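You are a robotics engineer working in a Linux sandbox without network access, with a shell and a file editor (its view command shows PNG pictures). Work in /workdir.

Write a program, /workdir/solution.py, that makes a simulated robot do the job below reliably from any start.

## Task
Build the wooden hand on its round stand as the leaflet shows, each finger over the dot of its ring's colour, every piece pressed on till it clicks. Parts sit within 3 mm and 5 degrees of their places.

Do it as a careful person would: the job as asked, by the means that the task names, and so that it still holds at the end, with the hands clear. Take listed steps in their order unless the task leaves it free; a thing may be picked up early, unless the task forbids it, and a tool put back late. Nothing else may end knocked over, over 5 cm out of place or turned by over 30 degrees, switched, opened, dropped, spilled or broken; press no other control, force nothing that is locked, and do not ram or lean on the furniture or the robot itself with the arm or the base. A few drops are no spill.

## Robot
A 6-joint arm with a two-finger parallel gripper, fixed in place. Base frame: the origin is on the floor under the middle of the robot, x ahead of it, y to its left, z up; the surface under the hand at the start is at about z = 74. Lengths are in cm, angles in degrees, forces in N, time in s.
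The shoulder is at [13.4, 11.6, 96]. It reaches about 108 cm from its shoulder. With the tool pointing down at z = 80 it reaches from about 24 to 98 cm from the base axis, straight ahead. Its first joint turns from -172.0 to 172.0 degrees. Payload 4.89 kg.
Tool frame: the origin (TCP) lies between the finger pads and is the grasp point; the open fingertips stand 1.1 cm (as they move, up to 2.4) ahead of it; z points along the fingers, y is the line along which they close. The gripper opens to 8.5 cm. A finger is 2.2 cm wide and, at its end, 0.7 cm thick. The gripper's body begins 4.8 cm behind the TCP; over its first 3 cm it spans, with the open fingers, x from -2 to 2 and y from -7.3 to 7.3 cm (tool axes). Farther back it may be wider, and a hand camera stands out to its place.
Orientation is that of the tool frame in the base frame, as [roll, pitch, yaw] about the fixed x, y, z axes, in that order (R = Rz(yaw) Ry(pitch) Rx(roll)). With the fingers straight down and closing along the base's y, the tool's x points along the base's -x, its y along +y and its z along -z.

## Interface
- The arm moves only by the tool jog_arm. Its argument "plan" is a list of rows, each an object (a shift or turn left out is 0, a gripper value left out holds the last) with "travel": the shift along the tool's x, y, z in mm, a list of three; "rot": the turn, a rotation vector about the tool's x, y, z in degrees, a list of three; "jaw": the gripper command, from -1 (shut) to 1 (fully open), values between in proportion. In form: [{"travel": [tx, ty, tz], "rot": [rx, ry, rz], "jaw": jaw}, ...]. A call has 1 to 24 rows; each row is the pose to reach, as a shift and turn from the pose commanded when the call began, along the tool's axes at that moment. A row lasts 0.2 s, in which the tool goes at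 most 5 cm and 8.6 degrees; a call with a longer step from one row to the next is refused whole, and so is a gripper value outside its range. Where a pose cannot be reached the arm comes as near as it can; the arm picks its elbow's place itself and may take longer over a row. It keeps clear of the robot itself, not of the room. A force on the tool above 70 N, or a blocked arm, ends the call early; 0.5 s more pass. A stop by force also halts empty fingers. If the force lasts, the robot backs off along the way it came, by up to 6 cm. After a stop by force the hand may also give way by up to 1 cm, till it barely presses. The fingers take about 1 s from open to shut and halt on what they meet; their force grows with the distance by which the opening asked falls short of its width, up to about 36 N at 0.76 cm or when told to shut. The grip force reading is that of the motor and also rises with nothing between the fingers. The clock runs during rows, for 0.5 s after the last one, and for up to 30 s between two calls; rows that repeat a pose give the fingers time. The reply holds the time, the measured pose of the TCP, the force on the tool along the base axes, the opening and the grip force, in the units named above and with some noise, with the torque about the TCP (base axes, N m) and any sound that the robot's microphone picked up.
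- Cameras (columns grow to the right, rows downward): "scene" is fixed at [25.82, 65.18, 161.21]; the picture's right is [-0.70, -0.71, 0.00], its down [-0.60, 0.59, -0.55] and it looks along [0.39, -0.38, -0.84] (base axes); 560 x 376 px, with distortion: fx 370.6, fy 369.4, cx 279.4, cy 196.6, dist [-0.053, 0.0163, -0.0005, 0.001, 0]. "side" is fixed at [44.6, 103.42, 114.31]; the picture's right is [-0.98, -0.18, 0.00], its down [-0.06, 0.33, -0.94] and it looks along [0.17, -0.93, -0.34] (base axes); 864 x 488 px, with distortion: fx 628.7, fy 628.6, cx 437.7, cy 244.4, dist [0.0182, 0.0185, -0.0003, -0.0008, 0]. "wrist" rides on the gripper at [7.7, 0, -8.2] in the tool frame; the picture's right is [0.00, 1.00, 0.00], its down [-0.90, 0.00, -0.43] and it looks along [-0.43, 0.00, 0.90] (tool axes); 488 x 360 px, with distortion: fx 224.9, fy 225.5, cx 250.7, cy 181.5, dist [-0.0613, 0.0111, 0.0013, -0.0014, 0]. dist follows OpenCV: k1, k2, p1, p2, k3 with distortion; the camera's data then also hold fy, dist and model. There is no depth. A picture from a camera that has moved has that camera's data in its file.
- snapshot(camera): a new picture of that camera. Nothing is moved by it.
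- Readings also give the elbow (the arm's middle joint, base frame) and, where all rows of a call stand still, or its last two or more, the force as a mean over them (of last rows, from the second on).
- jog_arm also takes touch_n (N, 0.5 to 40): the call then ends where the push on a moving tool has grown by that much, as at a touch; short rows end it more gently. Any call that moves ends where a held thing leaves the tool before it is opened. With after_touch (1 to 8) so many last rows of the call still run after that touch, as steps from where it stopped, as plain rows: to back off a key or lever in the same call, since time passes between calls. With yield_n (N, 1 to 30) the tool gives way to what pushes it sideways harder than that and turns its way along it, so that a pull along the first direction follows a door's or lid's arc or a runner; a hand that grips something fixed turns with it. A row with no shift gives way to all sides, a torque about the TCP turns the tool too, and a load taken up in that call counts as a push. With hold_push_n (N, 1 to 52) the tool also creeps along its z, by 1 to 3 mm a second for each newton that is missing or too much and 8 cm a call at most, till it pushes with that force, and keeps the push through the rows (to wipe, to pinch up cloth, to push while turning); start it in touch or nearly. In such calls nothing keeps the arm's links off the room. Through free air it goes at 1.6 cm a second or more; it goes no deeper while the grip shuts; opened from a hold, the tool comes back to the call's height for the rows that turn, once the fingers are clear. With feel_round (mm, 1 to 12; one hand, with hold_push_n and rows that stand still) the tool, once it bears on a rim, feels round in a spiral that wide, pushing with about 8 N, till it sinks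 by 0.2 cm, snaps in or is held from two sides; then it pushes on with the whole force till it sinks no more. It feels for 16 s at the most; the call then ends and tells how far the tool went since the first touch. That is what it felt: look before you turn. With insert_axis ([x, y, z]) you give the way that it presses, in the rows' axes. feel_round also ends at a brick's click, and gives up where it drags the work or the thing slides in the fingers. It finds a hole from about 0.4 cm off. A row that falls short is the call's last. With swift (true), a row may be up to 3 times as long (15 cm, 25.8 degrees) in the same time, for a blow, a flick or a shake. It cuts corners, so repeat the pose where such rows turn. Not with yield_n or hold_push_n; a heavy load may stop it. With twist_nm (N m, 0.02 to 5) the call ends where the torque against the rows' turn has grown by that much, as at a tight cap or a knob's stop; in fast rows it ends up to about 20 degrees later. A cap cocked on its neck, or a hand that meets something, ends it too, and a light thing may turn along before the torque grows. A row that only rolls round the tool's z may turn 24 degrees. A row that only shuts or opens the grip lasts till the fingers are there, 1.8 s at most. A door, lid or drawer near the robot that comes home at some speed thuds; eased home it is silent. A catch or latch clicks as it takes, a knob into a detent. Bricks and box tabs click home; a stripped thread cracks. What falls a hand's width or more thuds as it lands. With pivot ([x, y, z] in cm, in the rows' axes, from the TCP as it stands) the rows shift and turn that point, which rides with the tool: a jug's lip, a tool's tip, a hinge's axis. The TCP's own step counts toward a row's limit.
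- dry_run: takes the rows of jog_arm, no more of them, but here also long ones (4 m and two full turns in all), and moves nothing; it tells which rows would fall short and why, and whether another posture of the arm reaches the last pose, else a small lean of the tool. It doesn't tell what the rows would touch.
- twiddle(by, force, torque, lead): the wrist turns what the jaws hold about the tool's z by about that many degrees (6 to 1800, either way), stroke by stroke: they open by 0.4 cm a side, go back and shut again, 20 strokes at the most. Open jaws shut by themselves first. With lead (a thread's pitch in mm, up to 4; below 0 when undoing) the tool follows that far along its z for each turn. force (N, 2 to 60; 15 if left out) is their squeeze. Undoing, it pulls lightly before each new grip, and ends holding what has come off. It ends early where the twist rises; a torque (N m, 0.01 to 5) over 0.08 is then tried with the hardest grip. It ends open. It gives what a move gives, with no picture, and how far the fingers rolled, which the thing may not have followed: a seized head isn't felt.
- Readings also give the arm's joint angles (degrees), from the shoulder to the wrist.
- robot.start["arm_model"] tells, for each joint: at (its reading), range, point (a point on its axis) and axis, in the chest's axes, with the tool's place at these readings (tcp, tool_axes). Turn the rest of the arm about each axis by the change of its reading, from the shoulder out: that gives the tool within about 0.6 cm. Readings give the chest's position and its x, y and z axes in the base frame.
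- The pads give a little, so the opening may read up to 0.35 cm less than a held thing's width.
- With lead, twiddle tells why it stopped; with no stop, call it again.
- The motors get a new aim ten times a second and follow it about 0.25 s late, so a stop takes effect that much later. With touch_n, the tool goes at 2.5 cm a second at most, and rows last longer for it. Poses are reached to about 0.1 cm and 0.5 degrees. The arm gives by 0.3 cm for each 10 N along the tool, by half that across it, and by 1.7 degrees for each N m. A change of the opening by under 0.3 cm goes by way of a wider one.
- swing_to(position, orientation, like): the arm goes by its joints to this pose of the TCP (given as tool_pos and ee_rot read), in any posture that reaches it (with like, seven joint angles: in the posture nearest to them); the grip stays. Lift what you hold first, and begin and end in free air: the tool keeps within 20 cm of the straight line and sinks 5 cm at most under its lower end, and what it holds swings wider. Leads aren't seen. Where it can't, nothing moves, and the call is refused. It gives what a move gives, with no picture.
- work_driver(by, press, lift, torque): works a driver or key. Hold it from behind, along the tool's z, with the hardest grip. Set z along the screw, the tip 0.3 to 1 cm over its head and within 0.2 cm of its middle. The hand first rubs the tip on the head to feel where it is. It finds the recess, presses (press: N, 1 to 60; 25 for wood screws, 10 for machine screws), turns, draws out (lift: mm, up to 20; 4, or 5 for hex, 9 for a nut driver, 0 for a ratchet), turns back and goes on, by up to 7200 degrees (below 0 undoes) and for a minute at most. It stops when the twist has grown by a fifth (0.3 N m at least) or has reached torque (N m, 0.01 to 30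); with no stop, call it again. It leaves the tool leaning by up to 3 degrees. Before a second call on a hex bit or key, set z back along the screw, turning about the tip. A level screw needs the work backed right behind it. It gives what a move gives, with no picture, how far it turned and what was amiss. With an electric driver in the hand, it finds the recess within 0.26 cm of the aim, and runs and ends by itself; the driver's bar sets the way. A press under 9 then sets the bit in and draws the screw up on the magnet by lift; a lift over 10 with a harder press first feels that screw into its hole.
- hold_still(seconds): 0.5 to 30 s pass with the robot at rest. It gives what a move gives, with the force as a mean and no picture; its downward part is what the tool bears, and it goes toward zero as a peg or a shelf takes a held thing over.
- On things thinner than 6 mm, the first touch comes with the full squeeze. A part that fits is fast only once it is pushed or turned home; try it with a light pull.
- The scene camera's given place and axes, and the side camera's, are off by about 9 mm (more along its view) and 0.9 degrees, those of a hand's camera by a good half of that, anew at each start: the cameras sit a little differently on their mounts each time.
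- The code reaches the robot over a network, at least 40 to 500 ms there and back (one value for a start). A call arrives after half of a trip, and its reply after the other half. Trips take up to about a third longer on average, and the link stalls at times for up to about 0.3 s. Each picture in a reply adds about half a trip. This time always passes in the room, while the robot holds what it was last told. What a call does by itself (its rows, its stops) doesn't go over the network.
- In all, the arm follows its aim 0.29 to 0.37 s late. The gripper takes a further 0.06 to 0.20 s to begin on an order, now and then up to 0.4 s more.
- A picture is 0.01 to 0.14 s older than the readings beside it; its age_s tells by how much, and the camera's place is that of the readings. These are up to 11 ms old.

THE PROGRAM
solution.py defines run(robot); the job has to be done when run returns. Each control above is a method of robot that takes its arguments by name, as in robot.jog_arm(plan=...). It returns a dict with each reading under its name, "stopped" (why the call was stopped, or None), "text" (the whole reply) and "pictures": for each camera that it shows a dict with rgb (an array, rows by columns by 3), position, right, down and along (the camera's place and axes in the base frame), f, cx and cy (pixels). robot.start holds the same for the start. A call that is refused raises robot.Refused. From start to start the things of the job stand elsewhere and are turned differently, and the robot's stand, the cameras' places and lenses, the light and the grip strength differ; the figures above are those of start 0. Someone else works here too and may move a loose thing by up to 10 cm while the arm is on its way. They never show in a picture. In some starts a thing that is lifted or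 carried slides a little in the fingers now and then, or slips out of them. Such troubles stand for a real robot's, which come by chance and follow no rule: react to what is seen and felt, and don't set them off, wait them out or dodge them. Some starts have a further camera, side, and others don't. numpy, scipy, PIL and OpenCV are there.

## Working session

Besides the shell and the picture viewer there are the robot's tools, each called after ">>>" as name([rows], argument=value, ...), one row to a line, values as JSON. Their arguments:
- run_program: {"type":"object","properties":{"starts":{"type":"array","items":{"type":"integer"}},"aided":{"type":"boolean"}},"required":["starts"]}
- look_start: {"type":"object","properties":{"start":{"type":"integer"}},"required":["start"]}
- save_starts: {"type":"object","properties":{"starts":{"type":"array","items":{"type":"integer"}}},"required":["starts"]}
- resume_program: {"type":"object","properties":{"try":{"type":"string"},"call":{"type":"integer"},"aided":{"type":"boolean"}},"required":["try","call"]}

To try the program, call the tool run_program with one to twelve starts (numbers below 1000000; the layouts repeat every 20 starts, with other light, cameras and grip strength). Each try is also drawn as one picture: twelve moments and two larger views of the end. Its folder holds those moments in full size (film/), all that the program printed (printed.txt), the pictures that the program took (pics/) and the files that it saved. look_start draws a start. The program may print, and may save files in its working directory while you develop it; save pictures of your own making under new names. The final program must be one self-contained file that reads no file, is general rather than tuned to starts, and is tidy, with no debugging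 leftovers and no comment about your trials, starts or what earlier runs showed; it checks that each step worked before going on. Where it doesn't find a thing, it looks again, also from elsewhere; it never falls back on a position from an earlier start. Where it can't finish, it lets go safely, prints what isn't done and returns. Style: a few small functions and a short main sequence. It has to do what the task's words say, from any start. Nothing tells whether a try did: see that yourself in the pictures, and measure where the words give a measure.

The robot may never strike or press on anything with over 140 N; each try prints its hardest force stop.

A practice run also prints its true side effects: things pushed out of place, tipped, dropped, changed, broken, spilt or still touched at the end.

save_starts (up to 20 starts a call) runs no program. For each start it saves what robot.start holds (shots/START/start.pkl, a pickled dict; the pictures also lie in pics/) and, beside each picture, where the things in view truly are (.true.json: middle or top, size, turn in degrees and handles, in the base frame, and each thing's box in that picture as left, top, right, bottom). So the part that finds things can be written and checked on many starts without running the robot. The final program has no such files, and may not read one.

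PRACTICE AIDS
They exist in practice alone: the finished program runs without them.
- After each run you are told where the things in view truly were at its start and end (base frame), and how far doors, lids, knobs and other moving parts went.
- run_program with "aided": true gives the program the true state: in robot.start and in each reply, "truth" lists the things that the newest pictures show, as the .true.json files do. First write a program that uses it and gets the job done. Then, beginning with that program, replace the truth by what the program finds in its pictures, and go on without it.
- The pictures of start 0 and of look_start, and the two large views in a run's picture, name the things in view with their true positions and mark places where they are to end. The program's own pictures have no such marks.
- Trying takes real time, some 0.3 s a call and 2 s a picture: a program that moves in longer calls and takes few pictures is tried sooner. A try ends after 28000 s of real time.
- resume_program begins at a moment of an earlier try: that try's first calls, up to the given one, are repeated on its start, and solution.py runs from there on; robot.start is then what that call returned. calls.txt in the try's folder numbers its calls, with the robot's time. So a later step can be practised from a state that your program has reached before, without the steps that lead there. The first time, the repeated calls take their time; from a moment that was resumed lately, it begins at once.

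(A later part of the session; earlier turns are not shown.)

View /workdir/v/m0.png

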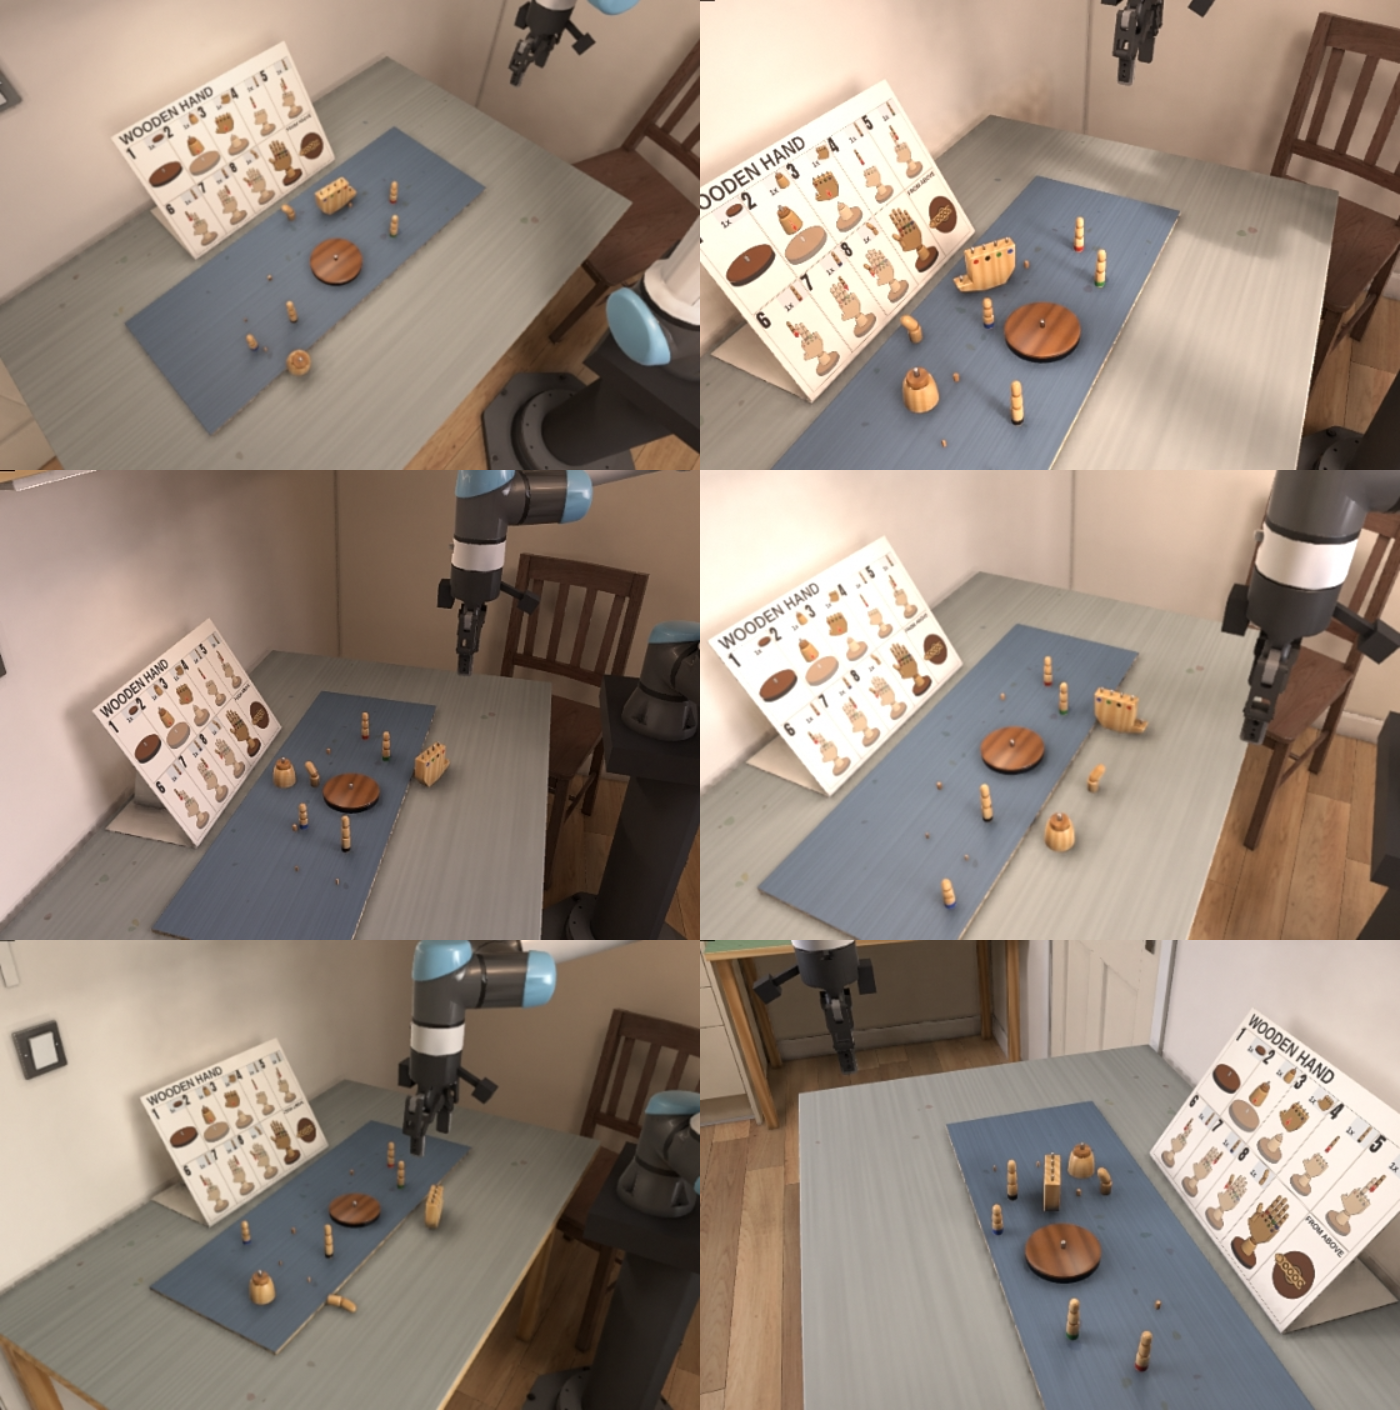

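View /workdir/v/m1.png

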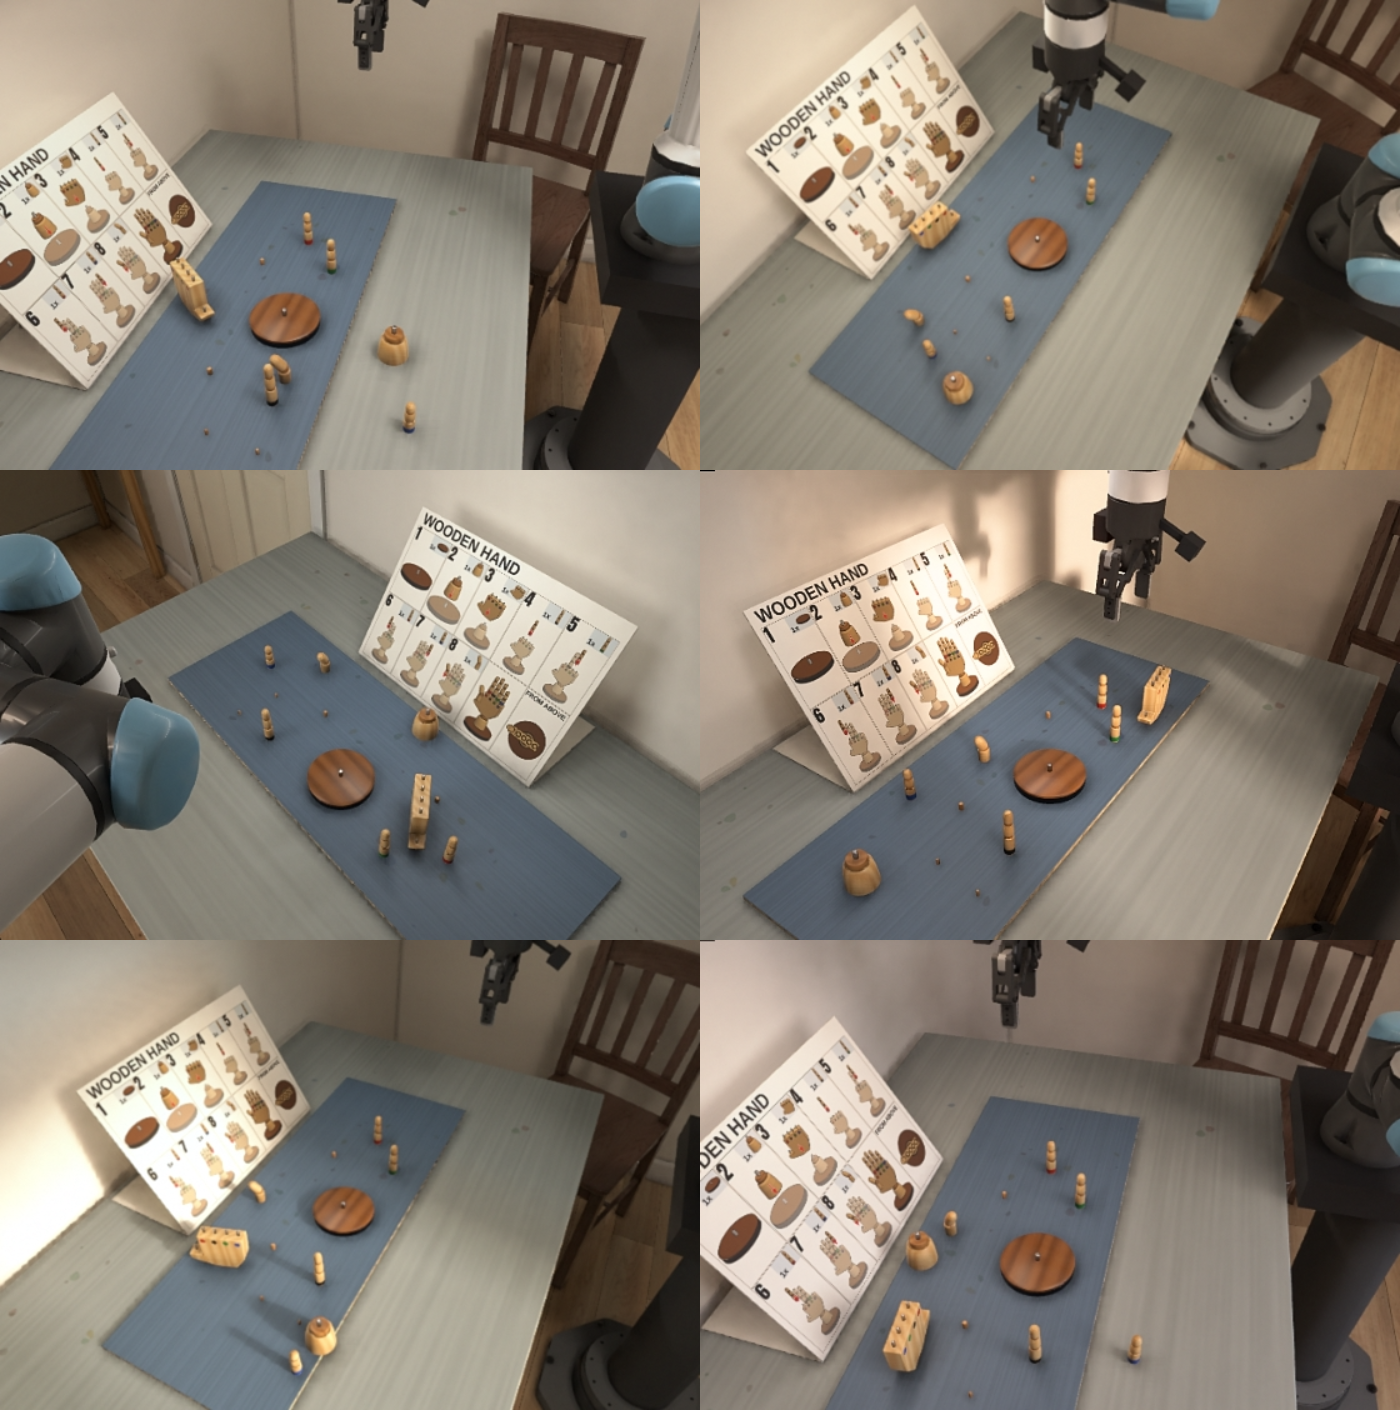

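View /workdir/v/m2.png

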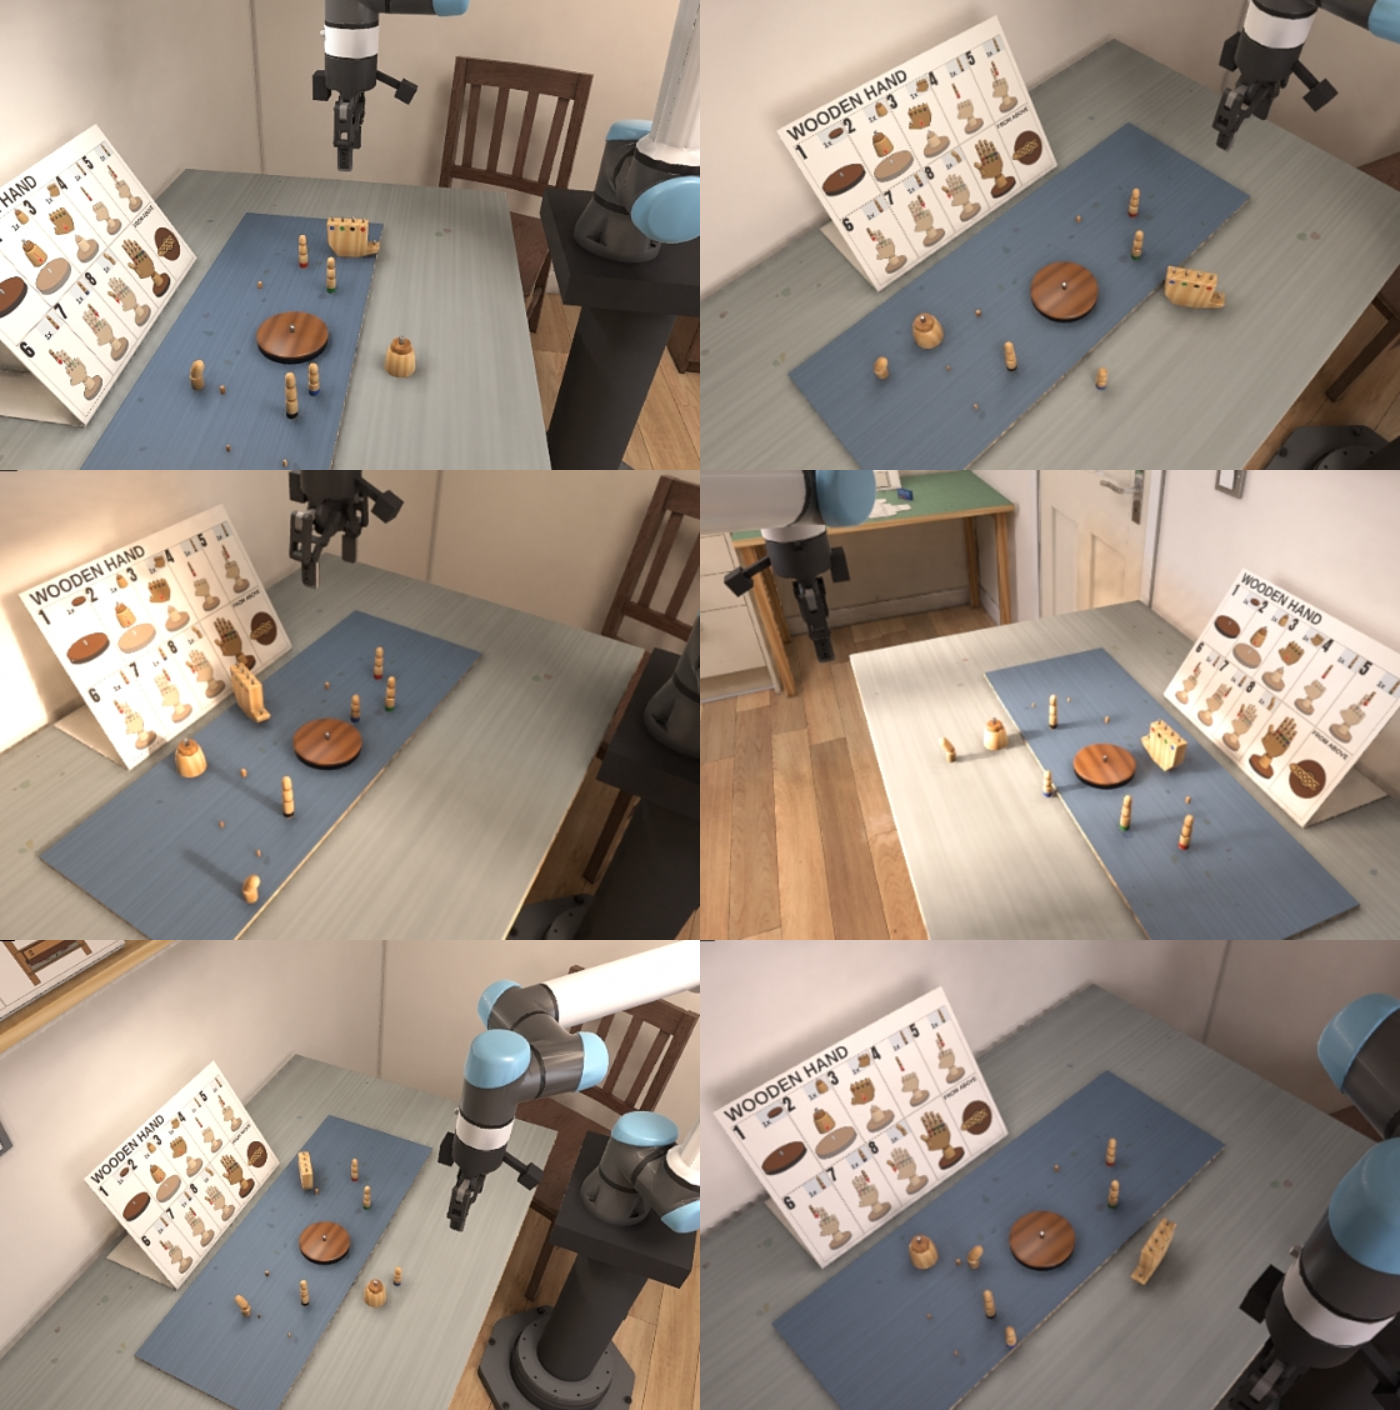

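>>> look_start(start=7)

```text
clock: 0.0
tool_pos: [51.91, 21.09, 103.59]
ee_rot: [180.0, 0.0, 180.0]
wrist_force: [0.4, 1.0, -0.5]
torque: [-0.02, -0.03, -0.03]
finger_gap: 8.51
grasp_force: 0.1
joint angles: [9.3, 1.4, 0.0, 104.4, 105.8, 90.0, 9.3]
elbow: [6.92, 0.8, 138.45]
chest position: [-0.0, 0.0, 96.0]
chest axes: [[1.0, 0.0, 0.0], [0.0, 1.0, 0.0], [0.0, 0.0, 1.0]]
pictures: runs/002_start7/pics/000_scene.png, runs/002_start7/pics/000_wrist.png, runs/002_start7/pics/000_side.png
```

View /workdir/runs/002_start7/pics/000_side.png

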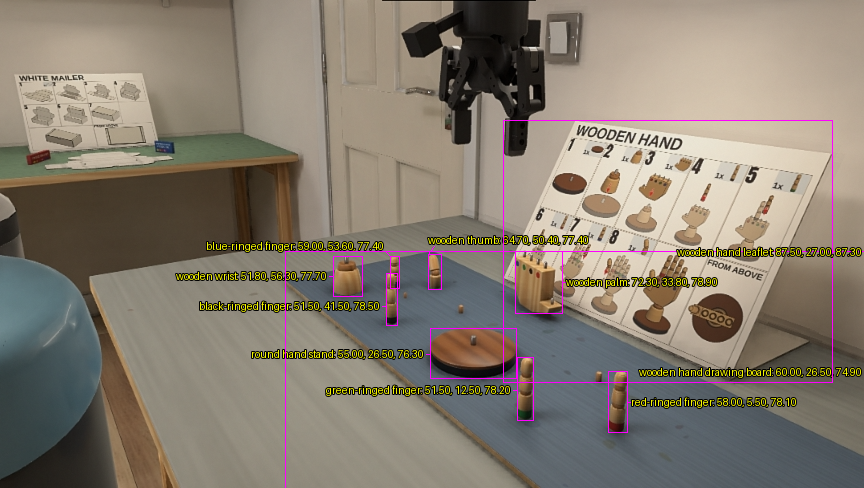

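```bash
cd /workdir; python3 -c "
import pickle
for s in range(20):
    st=pickle.load(open(f'shots/{s}/start.pkl','rb'))
    for c,p in st['pictures'].items():
        if c!='side': print(s,c,p['rgb'].shape,p['position'],p['f'],p['fy'],p['cx'],p['cy'],p['dist'],p['model'], p['along'] if c=='wrist' else '')
"; ls runs; ls runs/*
```

```text
0 scene (376, 560, 3) [ 25.82  65.18 161.21] 370.6 369.4 279.4 196.6 [-0.053   0.0163 -0.0005  0.001   0.    ] radial 
0 wrist (360, 488, 3) [ 51.08 -17.78 108.91] 224.9 225.5 250.7 181.5 [-0.0613  0.0111  0.0013 -0.0014  0.    ] radial [ 4.289e-01 -3.000e-04 -9.033e-01]
1 scene (376, 560, 3) [ 39.    99.57 140.55] 494.5 492.9 279.4 196.6 [-0.053   0.0163 -0.0005  0.001   0.    ] radial 
1 wrist (360, 488, 3) [ 54.53  15.87 115.14] 224.9 225.5 250.7 181.5 [-0.0613  0.0111  0.0013 -0.0014  0.    ] radial [ 4.302e-01  9.000e-04 -9.028e-01]
2 scene (376, 560, 3) [ 36.   129.14 149.33] 494.5 492.9 279.4 196.6 [-0.053   0.0163 -0.0005  0.001   0.    ] radial 
2 wrist (360, 488, 3) [ 37.1   37.25 115.9 ] 224.9 225.5 250.7 181.5 [-0.0613  0.0111  0.0013 -0.0014  0.    ] radial [ 4.301e-01  3.000e-04 -9.028e-01]
3 scene (376, 560, 3) [ 36.92  75.89 145.16] 471.5 470.0 279.4 196.6 [-0.053   0.0163 -0.0005  0.001   0.    ] radial 
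3 wrist (360, 488, 3) [ 29.73  25.45 116.13] 224.9 225.5 250.7 181.5 [-0.0613  0.0111  0.0013 -0.0014  0.    ] radial [ 4.318e-01 -3.000e-04 -9.020e-01]
4 scene (376, 560, 3) [  0.89 122.63 153.13] 494.5 492.9 279.4 196.6 [-0.053   0.0163 -0.0005  0.001   0.    ] radial 
4 wrist (360, 488, 3) [ 30.11  43.48 113.17] 224.9 225.5 250.7 181.5 [-0.0613  0.0111  0.0013 -0.0014  0.    ] radial [ 4.317e-01  2.000e-04 -9.020e-01]
5 scene (376, 560, 3) [ 33.09 -27.67 139.8 ] 494.5 492.9 279.4 196.6 [-0.053   0.0163 -0.0005  0.001   0.    ] radial 
5 wrist (360, 488, 3) [ 22.6  54.9 108.4] 224.9 225.5 250.7 181.5 [-0.0613  0.0111  0.0013 -0.0014  0.    ] radial [ 4.300e-01  4.000e-04 -9.028e-01]
6 scene (376, 560, 3) [ 38.59  93.58 139.33] 471.5 470.1 279.4 196.6 [-0.053   0.0163 -0.0005  0.001   0.    ] radial 
6 wrist (360, 488, 3) [ 51.91  -2.07 114.97] 224.9 225.5 250.7 181.5 [-0.0613  0.0111  0.0013 -0.0014  0.    ] radial [ 0.4285 -0.0011 -0.9035]
7 scene (376, 560, 3) [ 26.63  71.54 158.8 ] 430.2 428.9 279.4 196.6 [-0.053   0.0163 -0.0005  0.001   0.    ] radial 
7 wrist (360, 488, 3) [ 44.25  21.14 111.8 ] 224.9 225.5 250.7 181.5 [-0.0613  0.0111  0.0013 -0.0014  0.    ] radial [ 4.318e-01 -1.000e-04 -9.020e-01]
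8 scene (376, 560, 3) [ 33.12  -8.66 153.08] 452.7 451.3 279.4 196.6 [-0.053   0.0163 -0.0005  0.001   0.    ] radial 
8 wrist (360, 488, 3) [ 29.24  34.1  108.6 ] 224.9 225.5 250.7 181.5 [-0.0613  0.0111  0.0013 -0.0014  0.    ] radial [ 0.4301 -0.     -0.9028]
9 scene (376, 560, 3) [ 17.74  94.5  138.1 ] 494.5 492.9 279.4 196.6 [-0.053   0.0163 -0.0005  0.001   0.    ] radial 
9 wrist (360, 488, 3) [ 43.77  22.27 108.14] 224.9 225.5 250.7 181.5 [-0.0613  0.0111  0.0013 -0.0014  0.    ] radial [ 0.4303 -0.0013 -0.9027]
10 scene (376, 560, 3) [ 39.21  88.29 146.74] 425.4 424.1 279.4 196.6 [-0.053   0.0163 -0.0005  0.001   0.    ] radial 
10 wrist (360, 488, 3) [ 48.27   1.9  113.09] 224.9 225.5 250.7 181.5 [-0.0613  0.0111  0.0013 -0.0014  0.    ] radial [ 4.301e-01  2.000e-04 -9.027e-01]
11 scene (376, 560, 3) [ 40.24  92.33 146.62] 494.5 492.9 279.4 196.6 [-0.053   0.0163 -0.0005  0.001   0.    ] radial 
11 wrist (360, 488, 3) [ 53.96  18.97 115.83] 224.9 225.5 250.7 181.5 [-0.0613  0.0111  0.0013 -0.0014  0.    ] radial [ 4.298e-01  6.000e-04 -9.030e-01]
12 scene (376, 560, 3) [ 42.    99.97 133.98] 472.2 470.8 279.4 196.6 [-0.053   0.0163 -0.0005  0.001   0.    ] radial 
12 wrist (360, 488, 3) [ 46.05  15.92 108.55] 224.9 225.5 250.7 181.5 [-0.0613  0.0111  0.0013 -0.0014  0.    ] radial [ 0.4298  0.0029 -0.9029]
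13 scene (376, 560, 3) [ 30.31  73.99 155.49] 465.8 464.3 279.4 196.6 [-0.053   0.0163 -0.0005  0.001   0.    ] radial 
13 wrist (360, 488, 3) [ 47.22  11.01 109.22] 224.9 225.5 250.7 181.5 [-0.0613  0.0111  0.0013 -0.0014  0.    ] radial [ 4.297e-01  2.000e-04 -9.030e-01]
14 scene (376, 560, 3) [ 14.04  92.11 141.12] 490.1 488.6 279.4 196.6 [-0.053   0.0163 -0.0005  0.001   0.    ] radial 
14 wrist (360, 488, 3) [ 48.26  28.91 113.5 ] 224.9 225.5 250.7 181.5 [-0.0613  0.0111  0.0013 -0.0014  0.    ] radial [ 4.301e-01  1.000e-04 -9.027e-01]
15 scene (376, 560, 3) [ 30.92 -31.86 142.93] 464.1 462.7 279.4 196.6 [-0.053   0.0163 -0.0005  0.001   0.    ] radial 
15 wrist (360, 488, 3) [ 21.33  45.93 113.39] 224.9 225.5 250.7 181.5 [-0.0613  0.0111  0.0013 -0.0014  0.    ] radial [ 4.300e-01  3.000e-04 -9.028e-01]
16 scene (376, 560, 3) [ 17.72 108.78 180.52] 494.5 492.9 279.4 196.6 [-0.053   0.0163 -0.0005  0.001   0.    ] radial 
16 wrist (360, 488, 3) [ 22.59  42.68 116.96] 224.9 225.5 250.7 181.5 [-0.0613  0.0111  0.0013 -0.0014  0.    ] radial [ 4.301e-01  7.000e-04 -9.028e-01]
17 scene (376, 560, 3) [ 16.39  75.86 163.47] 494.5 492.9 279.4 196.6 [-0.053   0.0163 -0.0005  0.001   0.    ] radial 
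17 wrist (360, 488, 3) [  7.65  45.62 115.12] 224.9 225.5 250.7 181.5 [-0.0613  0.0111  0.0013 -0.0014  0.    ] radial [ 0.4299  0.0022 -0.9028]
18 scene (376, 560, 3) [ 21.15  92.34 134.51] 494.5 492.9 279.4 196.6 [-0.053   0.0163 -0.0005  0.001   0.    ] radial 
18 wrist (360, 488, 3) [ 44.73  28.02 112.88] 224.9 225.5 250.7 181.5 [-0.0613  0.0111  0.0013 -0.0014  0.    ] radial [ 0.4318  0.0011 -0.902 ]
19 scene (376, 560, 3) [  6.39 -23.55 142.23] 494.5 492.9 279.4 196.6 [-0.053   0.0163 -0.0005  0.001   0.    ] radial 
19 wrist (360, 488, 3) [ 40.51  28.99 112.25] 224.9 225.5 250.7 181.5 [-0.0613  0.0111  0.0013 -0.0014  0.    ] radial [ 0.4321 -0.0011 -0.9018]
002_start7
pics
```

```bash
cd /workdir; mkdir -p dev; cat > dev/lib0.py <<'EOF'
import numpy as np, cv2, pickle, json
from scipy.spatial.transform import Rotation as Rot
CAM=np.array([7.7,0,-8.2]); 
CAMR=np.array([[0,1,0],[-0.9028,0,-0.43],[-0.43,0,0.9028]]).T
def down(yaw):
    return Rot.from_euler('z',yaw,degrees=True).as_matrix()@np.diag([-1.,1,-1])
class Arm:
    def __init__(s,robot):
        s.r=robot; s.last=robot.start; s.log=[]; s.truth={}; s.upd(robot.start)
    def upd(s,rep):
        s.last=rep
        if 'tool_pos' in rep:
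            s.p=np.array(rep['tool_pos'],float); s.R=Rot.from_euler('xyz',rep['ee_rot'],degrees=True).as_matrix()
        t=rep.get('truth')
        if t:
            for th in (t if isinstance(t,list) else t.get('things',[])): s.truth[th['name']]=th
        return rep
    def rows(s,p,R,step=4.5,ang=8,jaw=None):
        d=s.R.T@(np.array(p)-s.p); rv=Rot.from_matrix(s.R.T@R).as_rotvec(degrees=True)
        n=max(1,int(np.ceil(max(np.linalg.norm(d)/step,np.linalg.norm(rv)/ang))))
        out=[{'travel':(d*10*k/n).tolist(),'rot':(rv*k/n).tolist()} for k in range(1,n+1)]
        if jaw is not None:
            for o in out:o['jaw']=jaw
        return out
    def go(s,p,R=None,step=4.5,jaw=None,**kw):
        R=s.R if R is None else R
        while True:
            rows=s.rows(p,R,step,jaw=jaw)
            if len(rows)<=22:
                return s.upd(s.r.jog_arm(plan=rows+([] if kw else [rows[-1]]),**kw))
            s.upd(s.r.jog_arm(plan=rows[:22],**kw))
            if s.last['stopped']: return s.last
    def jaw(s,gap):
        return s.upd(s.r.jog_arm(plan=[{'jaw':float(np.clip(gap/8.5*2-1,-1,1))}]))
    def snap(s,tag,cam='wrist'):
        rep=s.upd(s.r.snapshot(camera=cam))
        s.log.append(dict(tag=tag,p=s.p.copy(),R=s.R.copy(),pic=rep['pictures'][cam],truth=dict(s.truth),gap=rep.get('finger_gap')))
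        cv2.imwrite(f'x_{len(s.log)-1:02d}_{tag}.png',rep['pictures'][cam]['rgb'][...,::-1])
        return rep['pictures'][cam]
    def save(s): pickle.dump(s.log,open('log.pkl','wb'))
    def aim(s,target,dist,yaw,pitch):
        """camera looks at target from dist; pitch= tool tilt (positive: fingers swing forward)"""
        R=down(yaw)@Rot.from_euler('y',-pitch,degrees=True).as_matrix()
        c=np.array(target)-R@CAMR[:,2]*dist
        return c-R@CAM,R
EOF
cat dev/lib0.py > solution.py; cat >> solution.py <<'EOF'
def run(robot):
    a=Arm(robot)
    print(a.truth.keys())
    a.snap('start')
    print(a.last.keys(), a.last['text'])
    L=np.array([87.5,27,87.3])
    n=np.array([-0.81,0,0.585]); up=np.array([0.585,0,0.81])
    for k,(u,v) in enumerate([(12,5),(0,5),(-12,5),(-13,-5),(0,-5),(12,-5)]):
        p,R=a.aim(L+np.array([0,u,0])+up*v,15,0,22)
        print(p,R[:,2])
        r=a.go(p,R); print(r['text'],list(r['pictures']))
        a.snap('leaf')
    a.go([55,27,100],down(0))
    S=np.array([55,26.5,77.3])
    for yaw in (0,-60,60):
        p,R=a.aim(S,13,yaw,0); print(p); a.go(p+[0,0,10],R); a.go(p,R); a.snap('stand'); a.go(p+[0,0,10],R)
    a.save()
EOF
```

```text
(no output)
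```

>>> run_program(starts=[7], aided=true)

```text
start 7: the program ran to its end; ended at 37 s after 26 calls; force stops 0; side effects: none; picture: runs/003_start7/film.png
truly, at the start (base frame, cm): wooden wrist middle [51.8, 56.3, 77.7], turned -22.0 degrees; wooden palm middle [72.3, 33.8, 78.9], turned 81.0 degrees; black-ringed finger middle [51.5, 41.5, 78.5], turned -90.0 degrees; green-ringed finger middle [51.5, 12.5, 78.2], turned -90.0 degrees; red-ringed finger middle [58.0, 5.5, 78.1], turned -90.0 degrees; blue-ringed finger middle [59.0, 53.6, 77.4], turned -41.0 degrees; wooden thumb middle [64.7, 50.4, 77.4], turned -100.0 degrees; round hand stand middle [55.0, 26.5, 76.3], turned -90.0 degrees; wooden hand drawing board middle [60.0, 26.5, 74.9], turned -90.0 degrees; wooden hand leaflet middle [87.5, 27.0, 87.3], turned -89.0 degrees
truly, at the end (base frame, cm): wooden wrist middle [51.8, 56.3, 77.7], turned -22.0 degrees; wooden palm middle [72.3, 33.8, 78.9], turned 81.0 degrees; black-ringed finger middle [51.5, 41.5, 78.5], turned -90.0 degrees; green-ringed finger middle [51.5, 12.5, 78.2], turned -90.0 degrees; red-ringed finger middle [58.0, 5.5, 78.1], turned -90.0 degrees; blue-ringed finger middle [59.0, 53.6, 77.4], turned -41.0 degrees; wooden thumb middle [64.7, 50.4, 77.4], turned -100.0 degrees; round hand stand middle [55.0, 26.5, 76.3], turned -90.0 degrees; wooden hand drawing board middle [60.0, 26.5, 74.9], turned -90.0 degrees; wooden hand leaflet middle [88.3, 27.2, 87.3], turned -90.0 degrees
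9  0.         -0.92718385]
clock: 5.6
tool_pos: [89.61, 27.11, 96.66]
ee_rot: [-180.0, 22.0, -179.9]
wrist_force: [0.5, 0.1, -0.1]
torque: [0.0, 0.03, 0.0]
finger_gap: 8.51
grasp_force: 0.1
joint angles: [10.3, 46.7, 0.0, 57.7, 126.1, 93.8, 9.5]
elbow: [36.23, 6.07, 125.41]
joints allow a turn about the tool's z of: [160.0, -180.0]
chest position: [-0.0, 0.0, 96.0]
chest axes: [[1.0, -0.0001, 0.0], [0.0001, 1.0, 0.0], [0.0, 0.0, 1.0]] []
[89.5828314  15.         96.77127439] [ 0.37460659  0.         -0.92718385]
clock: 7.6
tool_pos: [89.71, 14.8, 97.08]
ee_rot: [-180.0, 22.0, -179.9]
wrist_force: [0.2, 0.8, 0.4]
torque: [0.04, -0.01, 0.01]
finger_gap: 8.51
grasp_force: 0.0
joint angles: [1.1, 41.7, 0.0, 66.0, 129.7, 90.3, 0.9]
elbow: [34.2, 1.08, 127.52]
joints allow a turn about the tool's z of: [170.0, -170.0]
chest position: [-0.0, 0.0, 96.0]
chest axes: [[1.0, -0.0001, 0.0], [0.0001, 1.0, 0.0], [0.0, 0.0, 1.0]] []
[83.7328314  14.         88.67127439] [ 0.37460659  0.         -0.92718385]
clock: 9.6
tool_pos: [83.6, 14.19, 88.57]
ee_rot: [-180.0, 22.0, 179.6]
wrist_force: [0.3, 0.4, -0.3]
torque: [-0.03, -0.03, 0.01]
finger_gap: 8.51
grasp_force: 0.1
joint angles: [0.7, 39.1, 0.0, 84.6, 145.7, 90.4, 1.0]
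elbow: [32.74, 1.11, 129.17]
joints allow a turn about the tool's z of: [170.0, -170.0]
chest position: [-0.0, 0.0, 96.0]
chest axes: [[1.0, 0.0, 0.0], [0.0, 1.0, 0.0], [0.0, 0.0, 1.0]] []
[83.7328314  27.         88.67127439] [ 0.37460659  0.         -0.92718385]
clock: 11.7
tool_pos: [83.58, 26.87, 88.24]
ee_rot: [179.9, 21.9, -179.9]
wrist_force: [0.0, -0.4, 0.4]
torque: [-0.01, 0.01, 0.01]
finger_gap: 8.51
grasp_force: 0.0
joint angles: [10.9, 43.5, 0.0, 76.9, 141.9, 94.0, 10.0]
elbow: [34.2, 5.91, 126.92]
joints allow a turn about the tool's z of: [160.0, -180.0]
chest position: [-0.0, 0.0, 96.0]
chest axes: [[1.0, 0.0001, 0.0], [-0.0001, 1.0, 0.0], [0.0, 0.0, 1.0]] []
[83.7328314  39.         88.67127439] [ 0.37460659  0.         -0.92718385]
clock: 13.9
tool_pos: [83.92, 39.18, 88.7]
ee_rot: [179.9, 21.9, -179.9]
wrist_force: [0.8, 0.2, 0.5]
torque: [0.0, -0.02, -0.01]
finger_gap: 8.51
grasp_force: 0.0
joint angles: [19.9, 50.3, 0.0, 63.0, 134.1, 97.2, 18.5]
elbow: [36.3, 11.76, 122.97]
joints allow a turn about the tool's z of: [150.0, -190.0]
chest position: [-0.0, 0.0, 96.0]
chest axes: [[1.0, 0.0001, 0.0], [-0.0001, 1.0, 0.0], [0.0, 0.0, 1.0]] []
[57.11   26.5    80.8364]
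[56.055     24.6726864 80.8364   ]
[56.055     28.3273136 80.8364   ]
```

```bash
cd /workdir; ls runs/003_start7 runs/003_start7/*/; head -30 runs/003_start7/printed.txt; cat runs/003_start7/calls.txt | head -8; cat > dev/mont.py <<'EOF'
import sys,cv2,numpy as np
def mont(files,out,cols=2,scale=1.5,crop=None):
    ims=[]
    for f in files:
        im=cv2.imread(f) if isinstance(f,str) else f
        if crop: im=im[crop[1]:crop[3],crop[0]:crop[2]]
        ims.append(cv2.resize(im,None,fx=scale,fy=scale,interpolation=cv2.INTER_CUBIC))
    h=max(i.shape[0] for i in ims); w=max(i.shape[1] for i in ims)
    ims=[cv2.copyMakeBorder(i,0,h-i.shape[0],0,w-i.shape[1],cv2.BORDER_CONSTANT) for i in ims]
    while len(ims)%cols: ims.append(np.zeros_like(ims[0]))
    cv2.imwrite(out,np.vstack([np.hstack(ims[i:i+cols]) for i in range(0,len(ims),cols)]))
if __name__=='__main__':
    out,cols,scale=sys.argv[1],int(sys.argv[2]),float(sys.argv[3]); rest=sys.argv[4:]
    crop=None
    if ',' in rest[0]: crop=[int(x) for x in rest[0].split(',')]; rest=rest[1:]
    mont(rest,out,cols,scale,crop)
EOF
python3 dev/mont.py v/a.png 2 1.5 runs/003_start7/x_0[1-6]*
```

```text
runs/003_start7:
calls.txt
film
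film.png
log.pkl
pics
printed.txt
solution.py
x_00_start.png
x_01_leaf.png
x_02_leaf.png
x_03_leaf.png
x_04_leaf.png
x_05_leaf.png
x_06_leaf.png
x_07_stand.png
x_08_stand.png
x_09_stand.png

runs/003_start7/film/:
00_0s.png
01_6s.png
02_6s.png
03_12s.png
04_17s.png
05_17s.png
06_22s.png
07_22s.png
08_29s.png
09_35s.png
10_35s.png
11_37s.png

runs/003_start7/pics/:
000_scene.json
000_scene.png
000_side.json
000_side.png
000_wrist.json
000_wrist.png
001_wrist.json
001_wrist.png
003_wrist.json
003_wrist.png
006_wrist.json
006_wrist.png
008_wrist.json
008_wrist.png
010_wrist.json
010_wrist.png
013_wrist.json
013_wrist.png
015_wrist.json
015_wrist.png
020_wrist.json
020_wrist.png
025_wrist.json
025_wrist.png
031_wrist.json
031_wrist.png
dict_keys(['wooden wrist', 'wooden palm', 'black-ringed finger', 'green-ringed finger', 'red-ringed finger', 'blue-ringed finger', 'wooden thumb', 'round hand stand', 'wooden hand drawing board', 'wooden hand leaflet'])
dict_keys(['stopped', 'text', 'taken', 'truth', 'pictures']) taken
[89.5828314  39.         96.77127439] [ 0.37460659  0.         -0.92718385]
clock: 3.4
tool_pos: [89.54, 38.94, 96.84]
ee_rot: [-180.0, 22.0, -179.9]
wrist_force: [0.1, -0.4, 2.9]
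torque: [0.0, 0.02, -0.03]
finger_gap: 8.51
grasp_force: 0.4
joint angles: [18.4, 54.8, 0.0, 42.2, 118.0, 96.8, 17.1]
elbow: [38.82, 11.7, 120.48]
joints allow a turn about the tool's z of: [150.0, -190.0]
chest position: [-0.0, 0.0, 96.0]
chest axes: [[1.0, 0.0, 0.0001], [0.0, 1.0, 0.0], [-0.0001, 0.0, 1.0]] []
[89.5828314  27.         96.77127439] [ 0.37460659  0.         -0.92718385]
clock: 5.6
tool_pos: [89.61, 27.11, 96.66]
ee_rot: [-180.0, 22.0, -179.9]
wrist_force: [0.5, 0.1, -0.1]
torque: [0.0, 0.03, 0.0]
finger_gap: 8.51
grasp_force: 0.1
joint angles: [10.3, 46.7, 0.0, 57.7, 126.1, 93.8, 9.5]
elbow: [36.23, 6.07, 125.41]
joints allow a turn about the tool's z of: [160.0, -180.0]
chest position: [-0.0, 0.0, 96.0]
chest axes: [[1.0, -0.0001, 0.0], [0.0001, 1.0, 0.0], [0.0, 0.0, 1.0]] []
[89.5828314  15.         96.77127439] [ 0.37460659  0.         -0.92718385]
clock: 7.6
1 0.2 s snapshot
2 3.4 s jog_arm
3 3.6 s snapshot
4 5.6 s jog_arm
5 5.8 s snapshot
6 7.6 s jog_arm
7 7.8 s snapshot
8 9.6 s jog_arm
```

View /workdir/v/a.png

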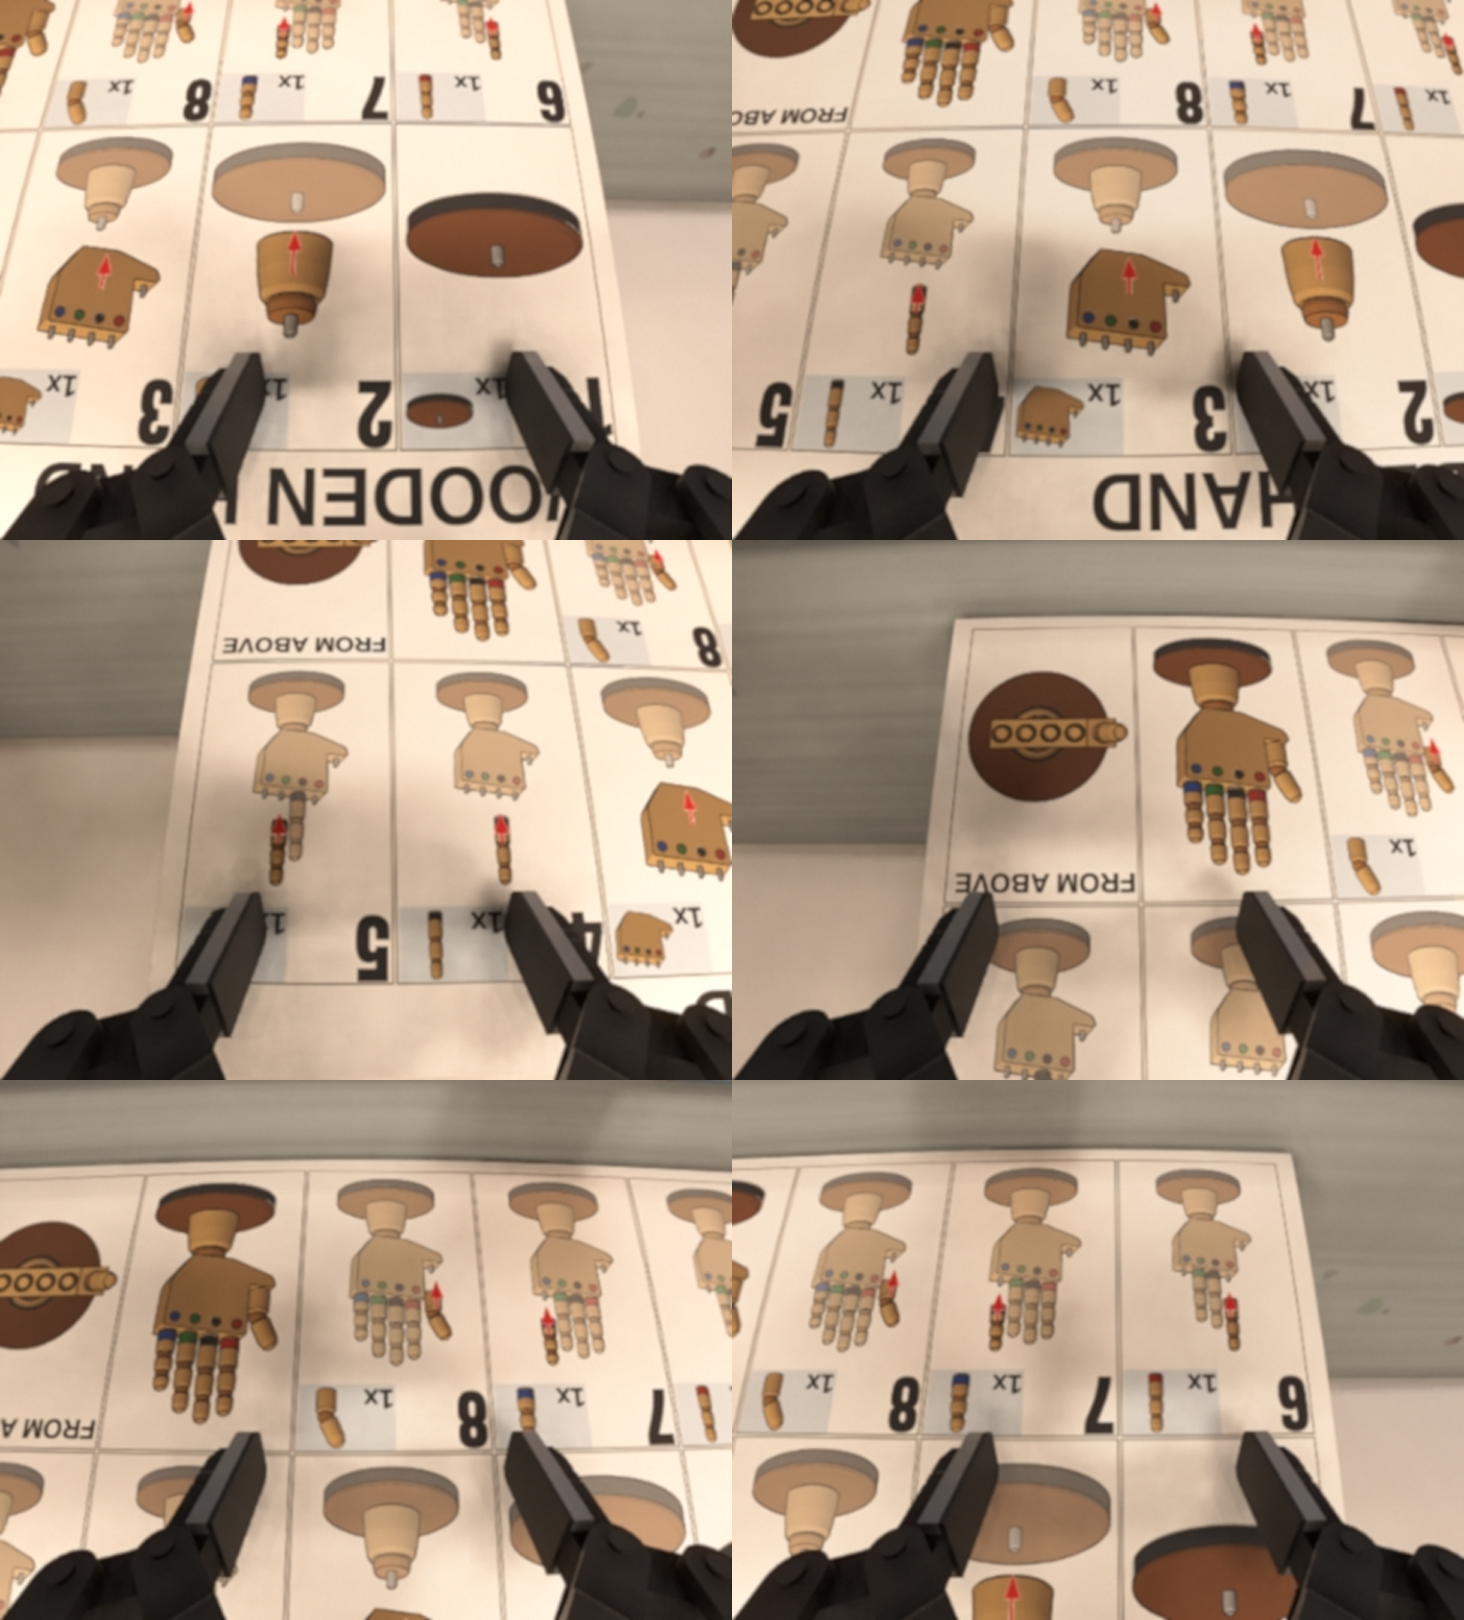

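```bash
cd /workdir; python3 dev/mont.py v/a.png 2 1.5 runs/003_start7/x_00* runs/003_start7/x_0[7-9]*;  python3 dev/mont.py v/b.png 3 5 200,130,300,230 runs/003_start7/x_0[7-9]*
```

```text
(no output)
```

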